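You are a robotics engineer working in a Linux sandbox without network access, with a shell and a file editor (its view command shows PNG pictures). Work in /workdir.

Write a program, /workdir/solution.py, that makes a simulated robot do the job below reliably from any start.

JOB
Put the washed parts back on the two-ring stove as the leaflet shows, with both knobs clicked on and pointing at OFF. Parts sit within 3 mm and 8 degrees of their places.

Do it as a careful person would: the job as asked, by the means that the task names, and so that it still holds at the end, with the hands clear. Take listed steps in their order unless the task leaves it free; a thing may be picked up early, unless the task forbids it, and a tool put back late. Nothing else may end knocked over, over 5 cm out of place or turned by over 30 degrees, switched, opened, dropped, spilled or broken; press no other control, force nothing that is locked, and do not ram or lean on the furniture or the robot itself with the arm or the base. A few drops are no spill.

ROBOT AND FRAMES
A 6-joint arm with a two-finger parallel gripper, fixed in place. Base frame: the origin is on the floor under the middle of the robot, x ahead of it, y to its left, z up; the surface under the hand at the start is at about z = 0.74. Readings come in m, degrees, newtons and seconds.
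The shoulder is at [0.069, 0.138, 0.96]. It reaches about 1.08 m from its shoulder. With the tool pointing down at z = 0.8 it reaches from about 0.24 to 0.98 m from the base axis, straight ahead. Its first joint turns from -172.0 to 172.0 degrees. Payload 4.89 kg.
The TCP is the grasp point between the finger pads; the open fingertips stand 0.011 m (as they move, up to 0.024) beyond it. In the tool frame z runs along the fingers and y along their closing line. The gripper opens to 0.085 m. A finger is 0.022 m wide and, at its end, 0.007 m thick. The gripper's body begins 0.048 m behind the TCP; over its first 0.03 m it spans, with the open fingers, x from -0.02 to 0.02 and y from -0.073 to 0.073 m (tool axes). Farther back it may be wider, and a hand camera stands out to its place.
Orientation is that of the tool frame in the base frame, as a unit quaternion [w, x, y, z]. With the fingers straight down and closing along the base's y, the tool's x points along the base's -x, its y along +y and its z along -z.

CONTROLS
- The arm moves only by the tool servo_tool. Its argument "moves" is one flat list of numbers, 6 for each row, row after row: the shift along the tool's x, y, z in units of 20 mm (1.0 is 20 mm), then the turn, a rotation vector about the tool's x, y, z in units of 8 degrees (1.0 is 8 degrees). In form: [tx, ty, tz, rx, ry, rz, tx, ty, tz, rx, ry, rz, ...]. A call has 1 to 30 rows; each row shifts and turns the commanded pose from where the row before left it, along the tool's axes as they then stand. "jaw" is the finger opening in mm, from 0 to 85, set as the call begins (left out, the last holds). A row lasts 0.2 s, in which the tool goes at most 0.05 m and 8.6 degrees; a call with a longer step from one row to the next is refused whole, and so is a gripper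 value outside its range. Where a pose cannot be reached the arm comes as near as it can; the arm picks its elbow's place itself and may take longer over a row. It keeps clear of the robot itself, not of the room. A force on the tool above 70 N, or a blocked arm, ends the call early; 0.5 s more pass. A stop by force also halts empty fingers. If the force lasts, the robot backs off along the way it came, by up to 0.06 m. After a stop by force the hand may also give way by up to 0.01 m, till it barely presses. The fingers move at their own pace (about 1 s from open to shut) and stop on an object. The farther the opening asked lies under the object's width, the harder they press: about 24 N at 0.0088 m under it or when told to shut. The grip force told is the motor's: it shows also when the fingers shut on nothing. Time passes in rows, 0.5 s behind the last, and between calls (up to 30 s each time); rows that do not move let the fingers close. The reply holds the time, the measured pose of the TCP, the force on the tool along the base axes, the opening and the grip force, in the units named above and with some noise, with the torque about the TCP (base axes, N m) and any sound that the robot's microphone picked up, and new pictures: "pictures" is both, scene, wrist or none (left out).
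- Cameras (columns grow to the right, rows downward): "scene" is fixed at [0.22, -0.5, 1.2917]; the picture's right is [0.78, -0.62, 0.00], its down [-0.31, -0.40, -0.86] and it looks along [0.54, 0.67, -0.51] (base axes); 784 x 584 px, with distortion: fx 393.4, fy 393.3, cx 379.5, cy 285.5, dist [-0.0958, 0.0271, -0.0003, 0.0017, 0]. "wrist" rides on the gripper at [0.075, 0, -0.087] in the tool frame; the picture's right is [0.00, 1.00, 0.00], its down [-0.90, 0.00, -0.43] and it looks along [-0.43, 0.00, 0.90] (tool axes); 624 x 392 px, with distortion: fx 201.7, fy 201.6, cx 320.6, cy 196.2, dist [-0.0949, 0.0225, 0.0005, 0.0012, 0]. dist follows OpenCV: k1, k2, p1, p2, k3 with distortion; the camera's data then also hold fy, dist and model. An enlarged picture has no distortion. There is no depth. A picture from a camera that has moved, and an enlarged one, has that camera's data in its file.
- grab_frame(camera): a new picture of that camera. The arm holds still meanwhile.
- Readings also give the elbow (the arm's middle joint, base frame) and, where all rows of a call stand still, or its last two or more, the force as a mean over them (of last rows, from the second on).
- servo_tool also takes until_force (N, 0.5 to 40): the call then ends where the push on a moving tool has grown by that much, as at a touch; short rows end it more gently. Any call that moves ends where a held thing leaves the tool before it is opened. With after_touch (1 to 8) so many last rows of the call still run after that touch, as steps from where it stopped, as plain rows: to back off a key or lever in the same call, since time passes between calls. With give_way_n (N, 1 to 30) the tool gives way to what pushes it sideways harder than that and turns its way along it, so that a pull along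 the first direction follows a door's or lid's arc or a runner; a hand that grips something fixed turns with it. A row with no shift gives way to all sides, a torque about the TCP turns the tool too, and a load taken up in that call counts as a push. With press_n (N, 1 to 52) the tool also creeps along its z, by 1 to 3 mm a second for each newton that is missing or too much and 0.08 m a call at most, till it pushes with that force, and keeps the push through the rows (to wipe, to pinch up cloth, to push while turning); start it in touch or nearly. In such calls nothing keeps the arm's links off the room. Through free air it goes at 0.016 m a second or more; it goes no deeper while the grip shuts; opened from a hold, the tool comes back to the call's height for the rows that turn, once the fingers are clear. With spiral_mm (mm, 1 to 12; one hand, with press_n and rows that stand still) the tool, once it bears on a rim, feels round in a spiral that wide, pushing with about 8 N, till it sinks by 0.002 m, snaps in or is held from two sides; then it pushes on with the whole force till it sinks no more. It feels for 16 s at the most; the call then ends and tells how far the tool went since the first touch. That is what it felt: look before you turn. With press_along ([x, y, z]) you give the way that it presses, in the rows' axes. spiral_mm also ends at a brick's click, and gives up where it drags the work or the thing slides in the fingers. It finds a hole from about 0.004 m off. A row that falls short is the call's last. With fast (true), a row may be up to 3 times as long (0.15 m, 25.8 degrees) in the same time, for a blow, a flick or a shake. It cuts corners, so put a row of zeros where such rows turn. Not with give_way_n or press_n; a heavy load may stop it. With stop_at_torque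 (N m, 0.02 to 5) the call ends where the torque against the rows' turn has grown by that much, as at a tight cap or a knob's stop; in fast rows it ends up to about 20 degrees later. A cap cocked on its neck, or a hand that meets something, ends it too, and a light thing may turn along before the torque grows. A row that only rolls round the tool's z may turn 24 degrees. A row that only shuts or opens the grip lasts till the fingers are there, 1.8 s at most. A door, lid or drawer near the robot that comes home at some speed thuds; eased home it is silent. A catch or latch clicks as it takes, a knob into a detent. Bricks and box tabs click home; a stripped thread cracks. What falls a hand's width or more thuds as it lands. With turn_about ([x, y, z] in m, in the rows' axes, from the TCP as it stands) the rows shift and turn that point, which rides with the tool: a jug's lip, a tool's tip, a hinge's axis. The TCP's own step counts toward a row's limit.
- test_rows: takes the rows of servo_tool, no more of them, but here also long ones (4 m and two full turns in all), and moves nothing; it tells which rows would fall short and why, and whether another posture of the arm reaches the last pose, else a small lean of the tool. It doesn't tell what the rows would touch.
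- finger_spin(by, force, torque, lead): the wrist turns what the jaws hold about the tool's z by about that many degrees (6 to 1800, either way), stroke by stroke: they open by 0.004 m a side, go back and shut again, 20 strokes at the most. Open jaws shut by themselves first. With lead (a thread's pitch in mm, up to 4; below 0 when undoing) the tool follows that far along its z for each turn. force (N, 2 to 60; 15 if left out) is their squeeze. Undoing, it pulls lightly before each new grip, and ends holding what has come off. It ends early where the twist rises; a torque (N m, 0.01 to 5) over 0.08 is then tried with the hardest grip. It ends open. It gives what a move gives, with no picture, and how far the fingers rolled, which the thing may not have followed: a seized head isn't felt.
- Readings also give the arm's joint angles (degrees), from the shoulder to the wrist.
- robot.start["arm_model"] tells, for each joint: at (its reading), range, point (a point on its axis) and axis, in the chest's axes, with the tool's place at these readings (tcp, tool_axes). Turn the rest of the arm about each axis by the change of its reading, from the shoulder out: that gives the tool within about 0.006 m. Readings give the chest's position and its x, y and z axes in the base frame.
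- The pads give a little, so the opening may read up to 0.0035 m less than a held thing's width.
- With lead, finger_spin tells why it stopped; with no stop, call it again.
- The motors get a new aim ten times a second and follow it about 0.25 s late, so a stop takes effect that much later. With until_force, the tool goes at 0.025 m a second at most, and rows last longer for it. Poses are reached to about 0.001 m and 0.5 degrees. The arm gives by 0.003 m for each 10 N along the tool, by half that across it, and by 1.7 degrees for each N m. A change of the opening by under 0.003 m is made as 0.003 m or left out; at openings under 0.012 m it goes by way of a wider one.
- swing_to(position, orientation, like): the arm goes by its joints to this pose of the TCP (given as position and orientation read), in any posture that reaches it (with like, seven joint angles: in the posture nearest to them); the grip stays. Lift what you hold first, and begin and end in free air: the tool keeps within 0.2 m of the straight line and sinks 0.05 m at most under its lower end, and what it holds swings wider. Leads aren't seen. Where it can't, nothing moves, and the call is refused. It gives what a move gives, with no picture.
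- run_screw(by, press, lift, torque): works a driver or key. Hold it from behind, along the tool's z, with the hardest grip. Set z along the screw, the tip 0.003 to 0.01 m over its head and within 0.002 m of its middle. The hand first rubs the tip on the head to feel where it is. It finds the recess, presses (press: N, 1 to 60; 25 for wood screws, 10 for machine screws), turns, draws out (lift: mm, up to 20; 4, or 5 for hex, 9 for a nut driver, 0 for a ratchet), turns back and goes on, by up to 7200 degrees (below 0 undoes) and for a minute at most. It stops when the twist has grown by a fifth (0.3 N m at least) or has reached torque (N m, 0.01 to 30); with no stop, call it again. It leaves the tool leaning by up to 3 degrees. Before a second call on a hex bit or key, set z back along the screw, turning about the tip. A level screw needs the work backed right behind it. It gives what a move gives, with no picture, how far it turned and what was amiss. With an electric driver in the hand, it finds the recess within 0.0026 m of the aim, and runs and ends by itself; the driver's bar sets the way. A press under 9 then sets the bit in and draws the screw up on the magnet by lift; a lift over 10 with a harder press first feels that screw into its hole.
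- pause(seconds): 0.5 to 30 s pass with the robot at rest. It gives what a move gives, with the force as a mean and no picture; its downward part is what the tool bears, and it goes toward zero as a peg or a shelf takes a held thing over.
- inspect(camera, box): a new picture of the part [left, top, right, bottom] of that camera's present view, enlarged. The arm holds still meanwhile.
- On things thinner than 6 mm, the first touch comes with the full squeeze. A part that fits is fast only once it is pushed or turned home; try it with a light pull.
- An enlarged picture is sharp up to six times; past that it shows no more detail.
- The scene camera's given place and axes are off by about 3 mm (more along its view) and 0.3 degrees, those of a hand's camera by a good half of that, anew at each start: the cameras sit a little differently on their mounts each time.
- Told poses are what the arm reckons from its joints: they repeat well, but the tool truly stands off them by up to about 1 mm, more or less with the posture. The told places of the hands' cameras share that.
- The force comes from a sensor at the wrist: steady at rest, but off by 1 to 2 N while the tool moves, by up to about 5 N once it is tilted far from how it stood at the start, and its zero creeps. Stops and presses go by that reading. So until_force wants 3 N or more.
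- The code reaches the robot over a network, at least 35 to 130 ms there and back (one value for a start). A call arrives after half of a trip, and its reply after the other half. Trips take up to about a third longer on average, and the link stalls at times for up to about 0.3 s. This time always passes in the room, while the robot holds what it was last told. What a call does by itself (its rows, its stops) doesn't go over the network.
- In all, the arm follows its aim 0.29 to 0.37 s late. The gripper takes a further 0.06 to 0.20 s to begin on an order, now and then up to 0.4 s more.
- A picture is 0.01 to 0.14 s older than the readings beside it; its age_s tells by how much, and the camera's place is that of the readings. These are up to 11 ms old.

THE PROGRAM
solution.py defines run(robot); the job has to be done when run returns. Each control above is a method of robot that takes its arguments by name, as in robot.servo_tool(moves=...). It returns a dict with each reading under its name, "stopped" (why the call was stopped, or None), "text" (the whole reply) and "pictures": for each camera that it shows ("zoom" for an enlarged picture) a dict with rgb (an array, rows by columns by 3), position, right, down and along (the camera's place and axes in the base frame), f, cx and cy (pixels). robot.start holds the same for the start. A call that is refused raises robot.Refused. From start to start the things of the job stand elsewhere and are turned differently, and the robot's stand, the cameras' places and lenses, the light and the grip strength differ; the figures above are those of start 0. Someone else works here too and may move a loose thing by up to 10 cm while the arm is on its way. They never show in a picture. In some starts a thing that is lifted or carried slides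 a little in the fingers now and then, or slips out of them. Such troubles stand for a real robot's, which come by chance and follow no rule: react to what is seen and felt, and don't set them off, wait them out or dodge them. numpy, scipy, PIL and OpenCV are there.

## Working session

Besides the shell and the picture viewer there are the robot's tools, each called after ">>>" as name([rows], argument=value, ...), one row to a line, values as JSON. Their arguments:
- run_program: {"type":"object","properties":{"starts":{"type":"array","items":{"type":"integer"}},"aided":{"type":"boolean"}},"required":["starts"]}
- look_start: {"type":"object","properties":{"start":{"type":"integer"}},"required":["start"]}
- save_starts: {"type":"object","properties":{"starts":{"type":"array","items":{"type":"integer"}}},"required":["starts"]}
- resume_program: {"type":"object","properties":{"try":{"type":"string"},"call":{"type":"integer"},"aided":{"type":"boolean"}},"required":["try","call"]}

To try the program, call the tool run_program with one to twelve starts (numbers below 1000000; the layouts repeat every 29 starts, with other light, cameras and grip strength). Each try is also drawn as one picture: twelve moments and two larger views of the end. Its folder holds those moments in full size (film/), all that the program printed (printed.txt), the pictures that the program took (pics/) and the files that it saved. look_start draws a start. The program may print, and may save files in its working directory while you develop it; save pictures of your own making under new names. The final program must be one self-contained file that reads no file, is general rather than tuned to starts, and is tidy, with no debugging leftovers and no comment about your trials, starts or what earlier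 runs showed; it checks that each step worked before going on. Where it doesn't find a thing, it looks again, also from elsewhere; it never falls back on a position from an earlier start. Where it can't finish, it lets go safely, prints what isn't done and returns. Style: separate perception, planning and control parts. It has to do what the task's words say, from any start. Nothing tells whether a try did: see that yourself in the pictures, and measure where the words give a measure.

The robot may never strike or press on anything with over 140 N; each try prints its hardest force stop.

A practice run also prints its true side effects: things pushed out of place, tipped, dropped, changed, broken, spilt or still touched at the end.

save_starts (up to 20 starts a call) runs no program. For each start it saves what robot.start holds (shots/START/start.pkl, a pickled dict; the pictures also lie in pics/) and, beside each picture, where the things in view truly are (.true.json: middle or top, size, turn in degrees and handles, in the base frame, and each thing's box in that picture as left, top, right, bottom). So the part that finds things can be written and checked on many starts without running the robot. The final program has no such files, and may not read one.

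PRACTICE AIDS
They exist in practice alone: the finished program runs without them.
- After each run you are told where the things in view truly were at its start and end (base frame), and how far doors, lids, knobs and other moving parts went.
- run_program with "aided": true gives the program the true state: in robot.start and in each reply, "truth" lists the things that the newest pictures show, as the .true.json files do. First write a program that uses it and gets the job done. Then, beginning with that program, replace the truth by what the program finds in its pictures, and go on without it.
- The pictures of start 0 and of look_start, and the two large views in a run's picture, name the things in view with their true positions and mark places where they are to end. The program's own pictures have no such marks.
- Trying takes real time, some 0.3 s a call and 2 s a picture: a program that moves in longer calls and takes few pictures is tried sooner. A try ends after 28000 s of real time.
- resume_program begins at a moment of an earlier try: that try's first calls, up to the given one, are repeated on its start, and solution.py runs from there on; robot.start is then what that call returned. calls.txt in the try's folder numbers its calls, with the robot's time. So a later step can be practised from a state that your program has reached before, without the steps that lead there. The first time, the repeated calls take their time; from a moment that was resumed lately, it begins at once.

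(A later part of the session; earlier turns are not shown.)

View /tmp/a.png

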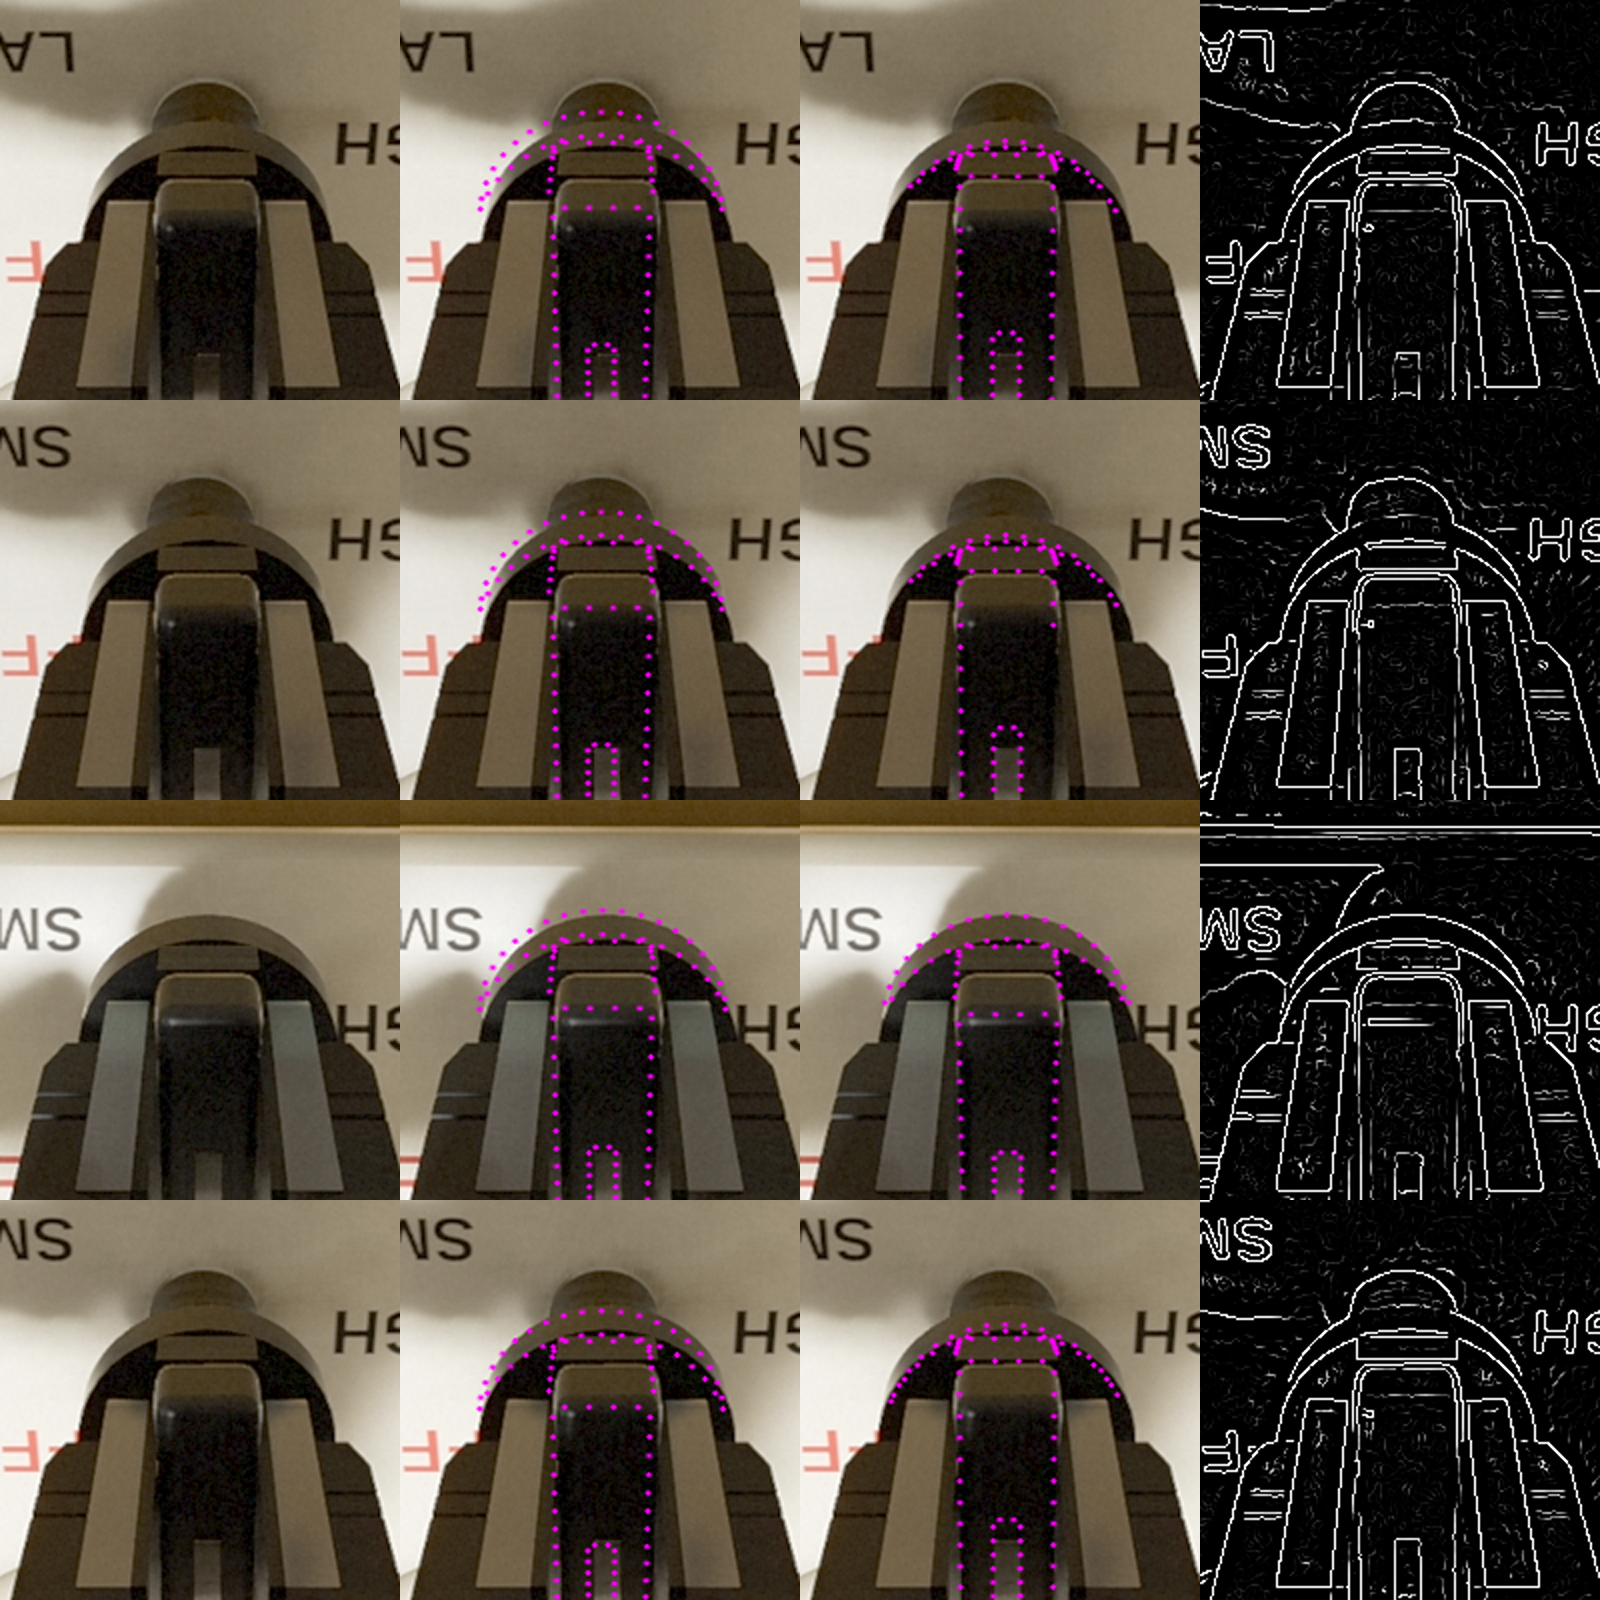

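```bash
cd /workdir && wc -l dev/p[0-9]_*.py dev/z_debug.py && cat dev/p0_base.py dev/p1_shapes.py
```

```text
   99 dev/p0_base.py
  279 dev/p1_shapes.py
  262 dev/p2_vision.py
  327 dev/p3_scene.py
   84 dev/p4_kin.py
  247 dev/p5_plan.py
  117 dev/p6_arm.py
  315 dev/p7_job.py
   47 dev/z_debug.py
 1777 total
import collections
import copy
import functools
import itertools
from dataclasses import dataclass, replace

import cv2
import numpy as np
from scipy import ndimage
from scipy.spatial.transform import Rotation

MM = 0.001
UP = np.array([0.0, 0.0, 1.0])
TOOL_DOWN = np.diag([-1.0, 1.0, -1.0])


def unit(v):
    v = np.asarray(v, float)
    return v / np.maximum(np.linalg.norm(v, axis=-1, keepdims=True), 1e-12)


def rot(vector):
    """Rotation matrix of a rotation vector in radians."""
    return cv2.Rodrigues(np.asarray(vector, float).reshape(3))[0]


def rot_x(degrees):
    return rot([np.radians(degrees), 0, 0])


def rot_y(degrees):
    return rot([0, np.radians(degrees), 0])


def rot_z(degrees):
    return rot([0, 0, np.radians(degrees)])


def rotation_vector(R):
    return Rotation.from_matrix(R).as_rotvec()


def rot_between(a, b):
    """The smallest rotation that takes direction a to direction b."""
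    axis = np.cross(a, b)
    return rot(unit(axis) * np.arctan2(np.linalg.norm(axis), np.dot(a, b)))


def angle_between(a, b):
    return float(np.degrees(np.arccos(np.clip(np.dot(unit(a), unit(b)), -1, 1))))


def heading(v):
    return float(np.degrees(np.arctan2(v[1], v[0])))


def wrap(degrees, period=360.0):
    return (degrees + period / 2) % period - period / 2


@dataclass
class Pose:
    """A frame: its axes (columns of R) and its origin p."""
    R: np.ndarray
    p: np.ndarray

    def __matmul__(self, other):
        return Pose(self.R @ other.R, self.R @ other.p + self.p)

    def inverse(self):
        return Pose(self.R.T, -self.R.T @ self.p)

    def apply(self, points):
        return np.asarray(points, float) @ self.R.T + self.p

    def local(self, points):
        return (np.asarray(points, float) - self.p) @ self.R

    def shifted(self, shift):
        return Pose(self.R, self.p + shift)

    def raised(self, height):
        return self.shifted(UP * height)

    def turn_to(self, other):
        return float(np.degrees(np.linalg.norm(rotation_vector(self.R.T @ other.R))))

    @property
    def axis(self):
        return self.R[:, 2]

    @property
    def tilt(self):
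        return angle_between(self.axis, UP)


def at(x, y, z, yaw=0.0):
    return Pose(rot_z(yaw), np.array([x, y, z], float))


class Turned:
    """A solid of revolution about an upright axis, from its (radius, height) outline in mm."""
    CELL = 0.25

    def __init__(self, outline, centre=(0.0, 0.0)):
        self.outline = np.array(outline, float)
        self.centre = np.array([*centre, 0.0]) * MM
        self.floor = self.outline[:, 1].min() - 1
        cells = np.round((self.outline - [0, self.floor]) / self.CELL).astype(np.int32)
        solid = np.zeros((cells[:, 1].max() + 4, cells[:, 0].max() + 4), np.uint8)
        cv2.fillPoly(solid, [cells], 1)
        self.core = cv2.erode(solid, np.ones((3, 3), np.uint8)).astype(bool)
        span = 2 * self.outline[:, 0].max() + np.ptp(self.outline[:, 1])
        self.steps = np.geomspace(0.7, 0.8 * span, 22) * MM

    def hides(self, points, rays):
        q = ((points - self.centre)[:, None] + rays[:, None] * self.steps[:, None]) / (MM * self.CELL)
        col = np.minimum(np.hypot(q[..., 0], q[..., 1]) + 0.5, self.core.shape[1] - 1).astype(int)
        row = np.clip(q[..., 2] - self.floor / self.CELL + 0.5, 0, self.core.shape[0] - 1).astype(int)
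        return self.core[row, col].any(axis=1)

    def surface(self, spacing):
        """Points all over the solid's skin."""
        rings = []
        for a, b in zip(self.outline, np.roll(self.outline, -1, axis=0)):
            for r, z in np.linspace(a, b, int(np.linalg.norm(b - a) / spacing) + 1, endpoint=False):
                rings.append(circle(r, z, count=int(2 * np.pi * r / spacing) + 1)[0])
        return np.vstack(rings) + self.centre


class Block:
    """A box given by its spans in mm, turned about z."""

    def __init__(self, xs, ys, zs, yaw=0.0):
        self.low, self.high = np.array([xs, ys, zs], float).T * MM
        self.R = rot_z(yaw)

    def hides(self, points, rays):
        start, way = points @ self.R, rays @ self.R
        way = np.where(np.abs(way) < 1e-9, 1e-9, way)
        a, b = (self.low + 0.15 * MM - start) / way, (self.high - 0.15 * MM - start) / way
        enter, leave = np.minimum(a, b).max(axis=1), np.maximum(a, b).min(axis=1)
        return leave > np.maximum(enter, 0)

    def surface(self, spacing):
        axes = [np.linspace(a, b, int((b - a) / MM / spacing) + 2) for a, b in zip(self.low, self.high)]
        grid = np.stack(np.meshgrid(*axes), axis=-1).reshape(-1, 3)
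        return grid[((grid == self.low) | (grid == self.high)).any(axis=1)] @ self.R.T


def circle(radius, z, centre=(0.0, 0.0), count=None):
    """An edge as (points, tangents, length per point); sizes are in mm."""
    count = count or int(np.clip(2 * np.pi * radius / 2.5, 20, 90))
    a = np.arange(count) * 2 * np.pi / count
    points = np.column_stack([centre[0] + radius * np.cos(a), centre[1] + radius * np.sin(a), np.full(count, z)])
    tangents = np.column_stack([-np.sin(a), np.cos(a), np.zeros(count)])
    return points * MM, tangents, np.full(count, 2 * np.pi * radius / count * MM)


def segment(a, b, yaw=0.0, spacing=2.5):
    a, b = np.array(a, float) @ rot_z(yaw).T, np.array(b, float) @ rot_z(yaw).T
    length = np.linalg.norm(b - a)
    count = max(2, int(length / spacing))
    points = a + np.outer((np.arange(count) + 0.5) / count, b - a)
    return points * MM, np.tile(unit(b - a), (count, 1)), np.full(count, length / count * MM)


def rectangle(xs, ys, z, yaw=0.0, spacing=2.5):
    corners = [(xs[0], ys[0], z), (xs[1], ys[0], z), (xs[1], ys[1], z), (xs[0], ys[1], z)]
    return [segment(a, b, yaw, spacing) for a, b in zip(corners, corners[1:] + corners[:1])]


class Shape:
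    """The solids of a thing and the edges that it shows in a picture."""

    def __init__(self, solids, edges=(), spacing=3.0):
        self.solids = solids
        if edges:
            self.points, self.tangents, self.lengths = (np.concatenate(column) for column in zip(*edges))
        self.skin = np.vstack([solid.surface(spacing) for solid in solids])
        self.radius = np.hypot(*self.skin[:, :2].T).max()
        self.middle = UP * (self.skin[:, 2].max() + self.skin[:, 2].min()) / 2
        self.bound = np.linalg.norm(self.skin - self.middle, axis=1).max() + MM

    def hides(self, points, eye):
        """Which of these points the shape hides from the eye, all in its own frame."""
        rays, off = unit(eye - points), self.middle - points
        nearest = off - rays * np.maximum((off * rays).sum(axis=1), 0)[:, None]
        hidden = np.linalg.norm(nearest, axis=1) < self.bound
        if hidden.any():
            hidden[hidden] = np.any([solid.hides(points[hidden], rays[hidden]) for solid in self.solids], axis=0)
        return hidden


class Assembly:
    """Posed shapes that are looked for as one."""

    def __init__(self, members):
        self.members, self.middle = members, np.zeros(3)
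        self.points = np.vstack([pose.apply(shape.points) for shape, pose in members])
        self.tangents = np.vstack([shape.tangents @ pose.R.T for shape, pose in members])
        self.lengths = np.concatenate([shape.lengths for shape, _ in members])

    def hides(self, points, eye):
        return np.any([shape.hides(pose.local(points), pose.local(eye)) for shape, pose in self.members], axis=0)


def turned_shape(outline, corners):
    return Shape([Turned(outline)], [circle(r, z) for r, z in corners])


def burner_shape(radius):
    collar, bore = radius - 7.9, radius - 12
    outline = [(0, 0), (11, 0), (12, 1), (12, 11), (17, 11), (radius, 16), (radius, 26), (collar, 26),
               (collar, 32), (bore, 32), (bore, 26), (0, 26)]
    return turned_shape(outline, outline[1:2] + outline[3:11] + [(9, 26.3)])


def flame_ring_shape(radius):
    bore = radius - 7.25
    outline = [(bore + 1.1, 0), (radius, 0), (radius, 13), (bore + 1.1, 13), (bore, 11.6), (bore, 1.4)]
    return turned_shape(outline, outline)


def cover_shape(radius):
    spigot = radius - 8.9
    outline = [(0, 0), (spigot - 1, 0), (spigot, 1), (spigot, 6), (radius, 6), (radius, 11.5), (radius - 1.4, 13), (0, 13)]
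    return turned_shape(outline, outline[1:2] + outline[3:7])


def trivet_shape():
    outline = [(14, 0), (18.2, 0), (19.3, 1), (19.3, 6), (30, 6), (30, 14), (14, 14)]
    return turned_shape(outline, outline[:2] + outline[3:])


def drip_pan_shape():
    outline = [(18.6, 0), (46, 0), (58, 12), (43, 3), (21, 3), (21, 11), (17.6, 11), (17.6, 1)]
    return turned_shape(outline, outline[:7])


def knob_shape():
    """The white mark, and so the pointer, lies along +x."""
    solids = [Turned([(0, 0), (17, 0), (17, 7), (0, 7)]), Block((-16, 16), (-6, 6), (7, 21)),
              Block((-15, 15), (-5, 5), (21, 23))]
    edges = [circle(17, 7), circle(17, 0), circle(3.8, 0)] + rectangle((3.2, 15), (-1.6, 1.6), 23, spacing=1.5)
    edges += rectangle((-15.5, 15.5), (-5.5, 5.5), 22.4) + rectangle((-16, 16), (-6, 6), 7)
    edges += [segment((x, y, 7), (x, y, 21)) for x in (-16, 16) for y in (-6, 6)]
    return Shape(solids, edges)


def pan_support_shape():
    """The four arms lie along x and y."""
    outline = [(66, 0), (74, 0), (74, 5.8), (66, 5.8)]
    solids, edges = [Turned(outline)], [circle(r, z) for r, z in outline]
    for yaw in (0, 90, 180, 270):
        solids += [Block((20.2, 73.5), (-2.9, 2.9), (50.8, 58.8), yaw), Block((67, 73.5), (-2.9, 2.9), (5, 51), yaw)]
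        for y in (-2.9, 2.9):
            corners = [(67, y, 6), (67, y, 50.8), (20.2, y, 50.8), (20.2, y, 58.8), (73.5, y, 58.8), (73.5, y, 6)]
            edges += [segment(a, b, yaw, 5) for a, b in zip(corners, corners[1:])]
        edges += [segment((x, -2.9, 58.8), (x, 2.9, 58.8), yaw) for x in (20.2, 73.5)]
    return Shape(solids, edges)


# The stove's frame has its origin in the middle of the top, x towards the back and y to the left.
WELL_X, SPINDLE_X, RING_Y = 28.0, -80.0, 88.0
BOARD_UNDER_STOVE = at(-0.045, 0, -0.055)
BOARD_THICKNESS = 0.012
TABLE_HEIGHT = 0.74
# Where the hand keeps out, as x span, y span and height in m.
LEAFLET_ZONE = ((0.2, 0.5), (-0.3, 0.3), 0.22)
COUNTER_ZONE = ((-0.45, 0.5), (0.61, 0.75), 0.3)


def stove_shape():
    solids = [Block((-110, 110), (-180, 180), (-47, -3.5)), Block((-106, 106), (-176, 176), (-4, 0))]
    edges = rectangle((-110, 110), (-180, 180), -3.5, spacing=8)
    rim = [(59.7, 0), (59.7, 6), (63.2, 6), (65.1, 3), (65.1, 0)]
    socket = [(12.7, 0), (12.7, 10.8), (13.9, 12), (17, 12), (17, 0)]
    spindle = [(0, 0), (9, 0), (9, 2.2), (3, 2.2), (3, 13), (2, 14.2), (0, 14.2)]
    for y in (RING_Y, -RING_Y):
        solids += [Turned(rim, (WELL_X, y)), Turned(socket, (WELL_X, y)), Turned(spindle, (SPINDLE_X, y))]
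        edges += [circle(r, z, (WELL_X, y)) for r, z in rim[:2] + rim[4:] + socket[:1] + socket[2:]]
        edges += [circle(r, z, (SPINDLE_X, y)) for r, z in (spindle[2], spindle[5])]
    return Shape(solids, edges)


def board_shape():
    """The board that the stove stands on, with its two burner holders; the origin is on its top."""
    holder = [(13, 0), (13, 8), (17, 8), (17, 0)]
    solids, edges = [Block((-170, 170), (-440, 440), (-12, 0))], rectangle((-170, 170), (-440, 440), -1, spacing=8)
    for y in (400, -400):
        solids.append(Turned(holder, (-30, y)))
        edges += [circle(r, z, (-30, y)) for r, z in holder]
    return Shape(solids, edges)


def finger_reach(opening):
    """How far the fingertips stand beyond the TCP at this opening; both in mm."""
    return np.sqrt(57.15 ** 2 - (opening / 2 - 5.5) ** 2) - 32.5


@functools.lru_cache(maxsize=None)
def fingers_shape(opening):
    """Pads, links and palm in the tool frame, at an opening in whole mm."""
    tip, half = finger_reach(opening), opening / 2
    solids = [Block((-20, 20), (-30, 30), (-78, -48))]
    for side in (1, -1):
        for width, inner, outer, top, end in ((11, half, half + 7.5, tip - 38, tip),
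                                              (11, half + 7, half + 15, tip - 40, tip - 6),
                                              (14, half, half + 24, tip - 45, tip - 32),
                                              (20, min(half + 4, 28), half + 36, -50, tip - 40),
                                              (20, 28, 60 + opening / 6, -78, -46)):
            solids.append(Block((-width, width), sorted((side * inner, side * outer)), (top, end)))
    return Shape(solids, spacing=4.0)


STOVE, BOARD = stove_shape(), board_shape()
HAND_BODY = Shape([Turned([(0, -200), (42, -200), (42, -90), (0, -90)]), Block((35, 94), (-20, 20), (-130, -78)),
                   Block((-58, -35), (-12, 12), (-130, -76))], spacing=8.0)


@dataclass(frozen=True)
class Grip:
    """Where the pads can take a part: its width there and the heights between which they touch it, in mm."""
    width: float
    low: float
    high: float
    off_centre: float = 0.0     # along the part's x
    round: bool = True          # if not, the fingers have to close along the part's y


@dataclass(eq=False)
class Kind:
    name: str
    shape: Shape
    grips: tuple
    fit_depth: float            # how far it sinks into or over its seat, in m
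    finish: str
    usual_tilts: tuple = (0,)   # how it tends to lie on a table, or across the edge of the board
    period: float = 0.0         # it looks the same after this turn about its axis; 0 if it is round
    count: int = 1


KNOB = Kind("knob", knob_shape(), (Grip(12, 9, 21, round=False), Grip(34, 0, 7)), 0.012, "black", period=360, count=2)
PAN = Kind("drip pan", drip_pan_shape(), (Grip(42, 3, 11),), 0.012, "steel", count=2)
LARGE_BURNER = Kind("large burner", burner_shape(28), (Grip(56, 16, 26),), 0.011, "steel", (0, 20, 43, 180))
SMALL_BURNER = Kind("small burner", burner_shape(22), (Grip(44, 16, 26),), 0.011, "steel", (0, 25, 56, 180))
LARGE_RING = Kind("large flame ring", flame_ring_shape(28), (Grip(56, 0, 13),), 0.006, "brass", (0, 16, 32))
SMALL_RING = Kind("small flame ring", flame_ring_shape(22), (Grip(44, 0, 13),), 0.006, "brass", (0, 18, 36))
LARGE_COVER = Kind("large cover", cover_shape(29), (Grip(58, 6, 11.5),), 0.006, "black", (0, 18))
SMALL_COVER = Kind("small cover", cover_shape(23), (Grip(46, 6, 11.5),), 0.006, "black", (0, 22))
SUPPORT = Kind("pan support", pan_support_shape(), (Grip(6, 51, 59, 33, False),), 0.006, "black", period=90, count=2)
TRIVET = Kind("trivet", trivet_shape(), (Grip(60, 6, 14),), 0.006, "steel", (0, 18))
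KINDS = (KNOB, PAN, LARGE_BURNER, SMALL_BURNER, LARGE_RING, SMALL_RING, LARGE_COVER, SMALL_COVER, SUPPORT, TRIVET)


@dataclass(eq=False)
class Seat:
    kind: Kind
    side: str
    pose: Pose                  # in the stove's frame

    @property
    def name(self):
        return f"{self.side} {self.kind.name}"


def leaflet_steps():
    """The seats in the leaflet's order. The knobs point back, at OFF; the supports' arms run diagonally."""
    steps = (((KNOB, KNOB), SPINDLE_X, 2.3, 0), ((PAN, PAN), WELL_X, 0, 0),
             ((LARGE_BURNER, SMALL_BURNER), WELL_X, 1, 0), ((LARGE_RING, SMALL_RING), WELL_X, 27, 0),
             ((LARGE_COVER, SMALL_COVER), WELL_X, 34, 0), ((SUPPORT, SUPPORT), WELL_X, 0, 45),
             ((None, TRIVET), WELL_X, 53, 0))
    return [Seat(kind, side, at(x * MM, y * MM, z * MM, yaw)) for kinds, x, z, yaw in steps
            for kind, side, y in zip(kinds, ("left", "right"), (RING_Y, -RING_Y)) if kind]


SEATS = leaflet_steps()
```

```bash
cd /workdir && cat dev/p2_vision.py
```

```text
class View:
    """One picture with its camera, and the sharp edges found in it."""

    def __init__(self, picture, correction=None):
        self.rgb = np.asarray(picture["rgb"])
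        self.size = np.array(self.rgb.shape[1::-1])
        self.told = camera_of(picture)
        self.camera = self.told if correction is None else self.told @ correction
        self.focal = np.array([picture["f"], picture.get("fy", picture["f"])], float)
        self.centre = np.array([picture["cx"], picture["cy"]], float)
        self.distortion = np.array(picture["dist"] if picture.get("dist") is not None else np.zeros(5), float)
        self.in_the_way = []

    def edges(self):
        """Per pixel: the strength w (0 to 1) of a thin edge, and w times cos and sin of its doubled direction."""
        image = np.sqrt(self.rgb.astype(np.float32) + 50)

        def tensor(sigma):
            smooth = cv2.GaussianBlur(image, (0, 0), sigma)
            gx, gy = cv2.Sobel(smooth, cv2.CV_32F, 1, 0) / 8, cv2.Sobel(smooth, cv2.CV_32F, 0, 1) / 8
            return (gx * gx).sum(axis=2), (gx * gy).sum(axis=2), (gy * gy).sum(axis=2)

        xx, xy, yy = tensor(0.9)
        wide = tensor(2.5)
        slope = np.sqrt(xx + yy)
        sharp = np.maximum(slope - 0.9 * np.sqrt(wide[0] + wide[2]), 0)
        angle = 0.5 * np.arctan2(2 * xy, xx - yy)
        v, u = np.indices(slope.shape, np.float32)
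        du, dv = np.cos(angle), np.sin(angle)
        ridge = slope >= np.maximum(cv2.remap(slope, u + du, v + dv, cv2.INTER_LINEAR),
                                    cv2.remap(slope, u - du, v - dv, cv2.INTER_LINEAR))
        grain = cv2.medianBlur(np.clip(sharp * 2000, 0, 255).astype(np.uint8), 21) / np.float32(2000)
        limit = np.clip(6 * grain, 0.045, 0.15)
        w = ridge * sharp ** 3 / (sharp ** 3 + limit ** 3)
        return np.dstack([w, w * np.cos(2 * angle), w * np.sin(2 * angle)]).astype(np.float32)

    def project(self, points):
        q = self.camera.local(points)
        uv = q[..., :2] / np.maximum(q[..., 2:], 1e-3)
        if self.distortion.any():
            k1, k2, p1, p2 = self.distortion[:4]
            u, v = uv[..., 0], uv[..., 1]
            r2 = u * u + v * v
            uv = uv * (1 + k1 * r2 + k2 * r2 * r2)[..., None] + np.stack(
                [2 * p1 * u * v + p2 * (r2 + 2 * u * u), p1 * (r2 + 2 * v * v) + 2 * p2 * u * v], axis=-1)
        return uv * self.focal + self.centre

    def on_level(self, pixels, z):
        """Where the rays of these pixels meet the level z."""
        uv = ((np.asarray(pixels, float) - self.centre) / self.focal).reshape(-1, 1, 2)
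        uv = cv2.undistortPoints(uv, np.eye(3), self.distortion)[:, 0]
        rays = np.column_stack([uv, np.ones(len(uv))]) @ self.camera.R.T
        return self.camera.p + rays * ((z - self.camera.p[2]) / np.minimum(rays[:, 2:], -0.1))

    def frames(self, points, margin=2):
        uv = self.project(np.atleast_2d(points))
        return ((uv >= margin) & (uv < self.size - margin)).all(axis=1)

    def shows(self, points):
        """Which points lie in the picture with nothing known in front of them."""
        seen = self.frames(points)
        for shape, pose in self.in_the_way:
            seen[seen] = ~shape.hides(pose.local(points[seen]), pose.local(self.camera.p))
        return seen

    def pixel_size(self, point):
        return float(max(self.camera.local(point)[2], 0.03) / self.focal[0])

    def colours(self, points):
        uv = np.clip(np.round(self.project(points)).astype(int), 0, self.size - 1)
        return self.rgb[uv[:, 1], uv[:, 0]].astype(float)

    def across(self, points, tangents):
        """Each edge point's pixel, the edge's normal there, the way in space that this stands for, and px per m."""
        uv = self.project(points)
        run = unit(self.project(points + tangents * MM) - uv)
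        normal = np.column_stack([-run[:, 1], run[:, 0]])
        way = unit(np.cross(points - self.camera.p, tangents))
        scale = ((self.project(points + way * MM) - uv) * normal).sum(axis=1) / MM
        return uv, normal, way * np.sign(scale)[:, None], np.maximum(np.abs(scale), 1e-6)

    def profiles(self, uv, normal, offsets):
        """The strength of parallel edges at these offsets across each edge point."""
        spots = (uv[:, None] + normal[:, None] * offsets[:, None]).astype(np.float32)
        w, c, s = np.moveaxis(cv2.remap(self.edges, spots[..., 0], spots[..., 1], cv2.INTER_LINEAR), -1, 0)
        doubled = 2 * np.arctan2(normal[:, 1], normal[:, 0])[:, None]
        agreement = np.maximum(c * np.cos(doubled) + s * np.sin(doubled), 0) / (w + 1e-6)
        return w * agreement ** 6

    def behind(self, things):
        """This view, with these (shape, pose) things known to stand in it."""
        view = copy.copy(self)
        view.edges, view.in_the_way = self.edges, self.in_the_way + list(things)
        return view

    def unexplained(self, things):
        """This view without the edges that these (shape, pose) things account for."""
        rest = np.ones(self.rgb.shape[:2], np.uint8)
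        for shape, pose in things:
            seen = SeenEdges(shape, pose, self)
            half = seen.tangents * shape.lengths[seen.index, None] / 2
            strokes = np.stack([self.project(seen.points - half), self.project(seen.points + half)], axis=1)
            thickness = int(max(3, 2.5 * MM / self.pixel_size(pose.p)))
            cv2.polylines(rest, list(np.round(strokes).astype(np.int32)), False, 0, thickness)
        view = copy.copy(self)
        view.edges = self.edges * rest[..., None]
        return view


def camera_of(picture):
    axes = np.column_stack([picture["right"], picture["down"], picture["along"]])
    return Pose(Rotation.from_matrix(axes).as_matrix(), np.array(picture["position"], float))


class SeenEdges:
    """The edge points of a posed shape that a view should show."""

    def __init__(self, shape, pose, view):
        self.shape, self.view = shape, view
        index = np.flatnonzero(view.frames(pose.apply(shape.points)))
        index = index[~shape.hides(shape.points[index], pose.local(view.camera.p))]
        self.index = index[view.shows(pose.apply(shape.points[index]))]
        self.move_to(pose)
        self.lengths = self._lengths_in_picture()

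    def move_to(self, pose):
        self.points = pose.apply(self.shape.points[self.index])
        self.tangents = self.shape.tangents[self.index] @ pose.R.T

    def _lengths_in_picture(self):
        """The length that each point stands for; edges that fall together in the picture share theirs."""
        if not len(self.index):
            return np.zeros(0)
        uv, normal, _, scale = self.view.across(self.points, self.tangents)
        lengths = self.shape.lengths[self.index] * np.linalg.norm(
            np.cross(unit(self.points - self.view.camera.p), self.tangents), axis=1)
        apart = np.abs((uv * normal).sum(axis=1)[:, None] - normal @ uv.T)
        run = normal[:, ::-1] * [1, -1]
        along = np.abs((uv * run).sum(axis=1)[:, None] - run @ uv.T)
        span = self.shape.lengths[self.index] * scale
        overlap = np.clip(1 - along / span, 0, 1) * (apart < np.maximum(0.8 * MM * scale, 2.0))
        return lengths / (overlap * (np.abs(normal @ normal.T) > 0.9)).sum(axis=1).clip(1)

    def pull(self, tolerance):
        """Which way and how far the picture's edges pull each point, and with what weight."""
        uv, normal, way, scale = self.view.across(self.points, self.tangents)
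        sigma = np.maximum(tolerance * scale, 1.0)[:, None]
        reach = int(np.ceil(2.5 * np.median(sigma)))
        offsets = np.arange(-reach, reach + 1.0)
        weights = self.view.profiles(uv, normal, offsets) * np.exp(-0.5 * (offsets / sigma) ** 2)
        total = weights.sum(axis=1)
        trust = total / (total + 0.3) * self.lengths / (6 * MM) * (scale / sigma[:, 0]) ** 2
        return way, (weights @ offsets) / (total + 1e-9) / scale, trust

    def found(self):
        """How much of the edges' length the picture confirms, in m."""
        if not len(self.index):
            return 0.0
        uv, normal, _, scale = self.view.across(self.points, self.tangents)
        reach = max(1.2, 0.55 * MM * np.median(scale))
        support = self.view.profiles(uv, normal, np.linspace(-reach, reach, 2 * int(reach) + 5)).max(axis=1)
        return float(self.lengths @ np.minimum(support / 0.6, 1))


def leeway(shift, turn, axes=np.eye(3)):
    """The stiffness of a belief that a pose is right within these shifts (mm) and turns (degrees) along the axes."""
    spread = np.r_[np.broadcast_to(shift, 3) * MM, np.radians(np.broadcast_to(turn, 3))]
    both = np.kron(np.eye(2), axes)
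    return both @ np.diag(spread ** -2) @ both.T


def align(shape, pose, views, tolerances, stiffness, anchor=None):
    """Moves a pose till the shape's edges lie on those of the views; the stiffness holds it to the anchor."""
    anchor = anchor or pose
    for tolerance in tolerances:
        seen = [edges for edges in (SeenEdges(shape, pose, view) for view in views) if len(edges.index)]
        for _ in range(3):
            middle = pose.apply(shape.middle)
            gone = np.r_[middle - anchor.apply(shape.middle), rotation_vector(pose.R @ anchor.R.T)]
            H, g = stiffness.copy(), -stiffness @ gone
            for edges in seen:
                edges.move_to(pose)
                way, offset, trust = edges.pull(tolerance * MM)
                J = np.column_stack([way, np.cross(edges.points - middle, way)])
                H += J.T @ (J * trust[:, None])
                g += J.T @ (trust * offset)
            step = 1.3 * np.linalg.solve(H, g)
            R = rot(step[3:]) @ pose.R
            pose = Pose(R, middle + step[:3] - R @ shape.middle)
    return pose


def align_with_camera(stove, views):
    """Fits the stove's pose and the error of the camera's mount together, from views that differ widely."""
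    stove = start = at(*stove.p, heading(stove.R[:, 0]))
    correction = at(0, 0, 0)
    stiffness = np.zeros((12, 12))
    stiffness[:6, :6], stiffness[6:, 6:] = leeway(20, (0.03, 0.03, 10)), leeway((2, 2, 3), 0.25)
    for tolerance in (4, 3, 2, 1.5, 1, 0.7, 0.5):
        seen = [SeenEdges(STOVE, stove, view) for view in views]
        for _ in range(4):
            gone = np.r_[stove.p - start.p, rotation_vector(stove.R @ start.R.T),
                         correction.p, rotation_vector(correction.R)]
            H, g = stiffness.copy(), -stiffness @ gone
            for edges in filter(lambda edges: len(edges.index), seen):
                edges.move_to(stove)
                way, offset, trust = edges.pull(tolerance * MM)
                camera = edges.view.camera
                J = np.column_stack([way, np.cross(edges.points - stove.p, way), -way @ camera.R,
                                     -np.cross(edges.points - camera.p, way) @ camera.R])
                H += J.T @ (J * trust[:, None])
                g += J.T @ (trust * offset)
            step = np.linalg.solve(H, g)
            stove = Pose(rot(step[3:6]) @ stove.R, stove.p + step[:3])
            correction = correction @ Pose(rot(step[9:]), step[6:9])
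            for view in views:
                view.camera = view.told @ correction
    return stove, correction


def round_places(view, z, radii, blur, most):
    """Places on the level z around which the view's edges curve at these radii (mm), the best first."""
    cell, sectors = 2 * MM, 12
    rows, columns = np.nonzero(view.edges[..., 0] > 0.3)
    if len(rows) < 20:
        return []
    w, c, s = view.edges[rows, columns].T
    angle, pixels = 0.5 * np.arctan2(s, c), np.column_stack([columns, rows])
    points = view.on_level(pixels, z)[:, :2]
    run = view.on_level(pixels + np.column_stack([-np.sin(angle), np.cos(angle)]), z)[:, :2] - points
    normal, w = unit(run)[:, ::-1] * [1, -1], w * np.minimum(np.linalg.norm(run, axis=1), 4 * MM)
    corner = np.maximum(points.min(axis=0), view.camera.p[:2] - 0.7)
    extent = ((np.minimum(points.max(axis=0), view.camera.p[:2] + 0.7) - corner) / cell).astype(int).clip(1) + 1
    votes = np.zeros((sectors, *extent), np.float32)
    for side, radius in itertools.product((1, -1), radii):
        i = np.round((points + side * radius * MM * normal - corner) / cell).astype(int)
        sector = (np.arctan2(*(side * normal).T) / (2 * np.pi) * sectors % sectors).astype(int) % sectors
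        inside = ((i >= 0) & (i < extent)).all(axis=1)
        np.add.at(votes, (sector[inside], *i[inside].T), w[inside] / radius)
    score = sum(np.sqrt(np.maximum(cv2.GaussianBlur(layer, (0, 0), blur * MM / cell), 0)) for layer in votes)
    peaks = np.argwhere((score == ndimage.maximum_filter(score, 11)) & (score > 0.45 * score.max()))
    peaks = sorted(peaks, key=lambda i: -score[tuple(i)])[:most]
    return [np.r_[corner + i * cell, z] for i in peaks]


def find_stove(view):
    """The stove's pose from the rims of its two wells, or None."""
    top = TABLE_HEIGHT + BOARD_THICKNESS - BOARD_UNDER_STOVE.p[2]
    best, best_share = None, 0.4
    for left, right in itertools.permutations(round_places(view, top + 3 * MM, (59, 61, 63, 65), 3, 10), 2):
        yaw = heading(left - right) - 90
        if abs(np.linalg.norm(left - right) - 2 * RING_Y * MM) < 0.02 and abs(wrap(yaw - heading(left + right))) < 90:
            guess = at(*(left + right)[:2] / 2, top, yaw) @ at(-WELL_X * MM, 0, 0)
            pose = align(STOVE, guess, [view], (6, 4, 2.5, 1.5), leeway(15, (0.5, 0.5, 6)))
            seen = SeenEdges(STOVE, pose, view)
            share = seen.found() / max(seen.lengths.sum(), 1.0)
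            if share > best_share:
                best, best_share = pose, share
    return best
```

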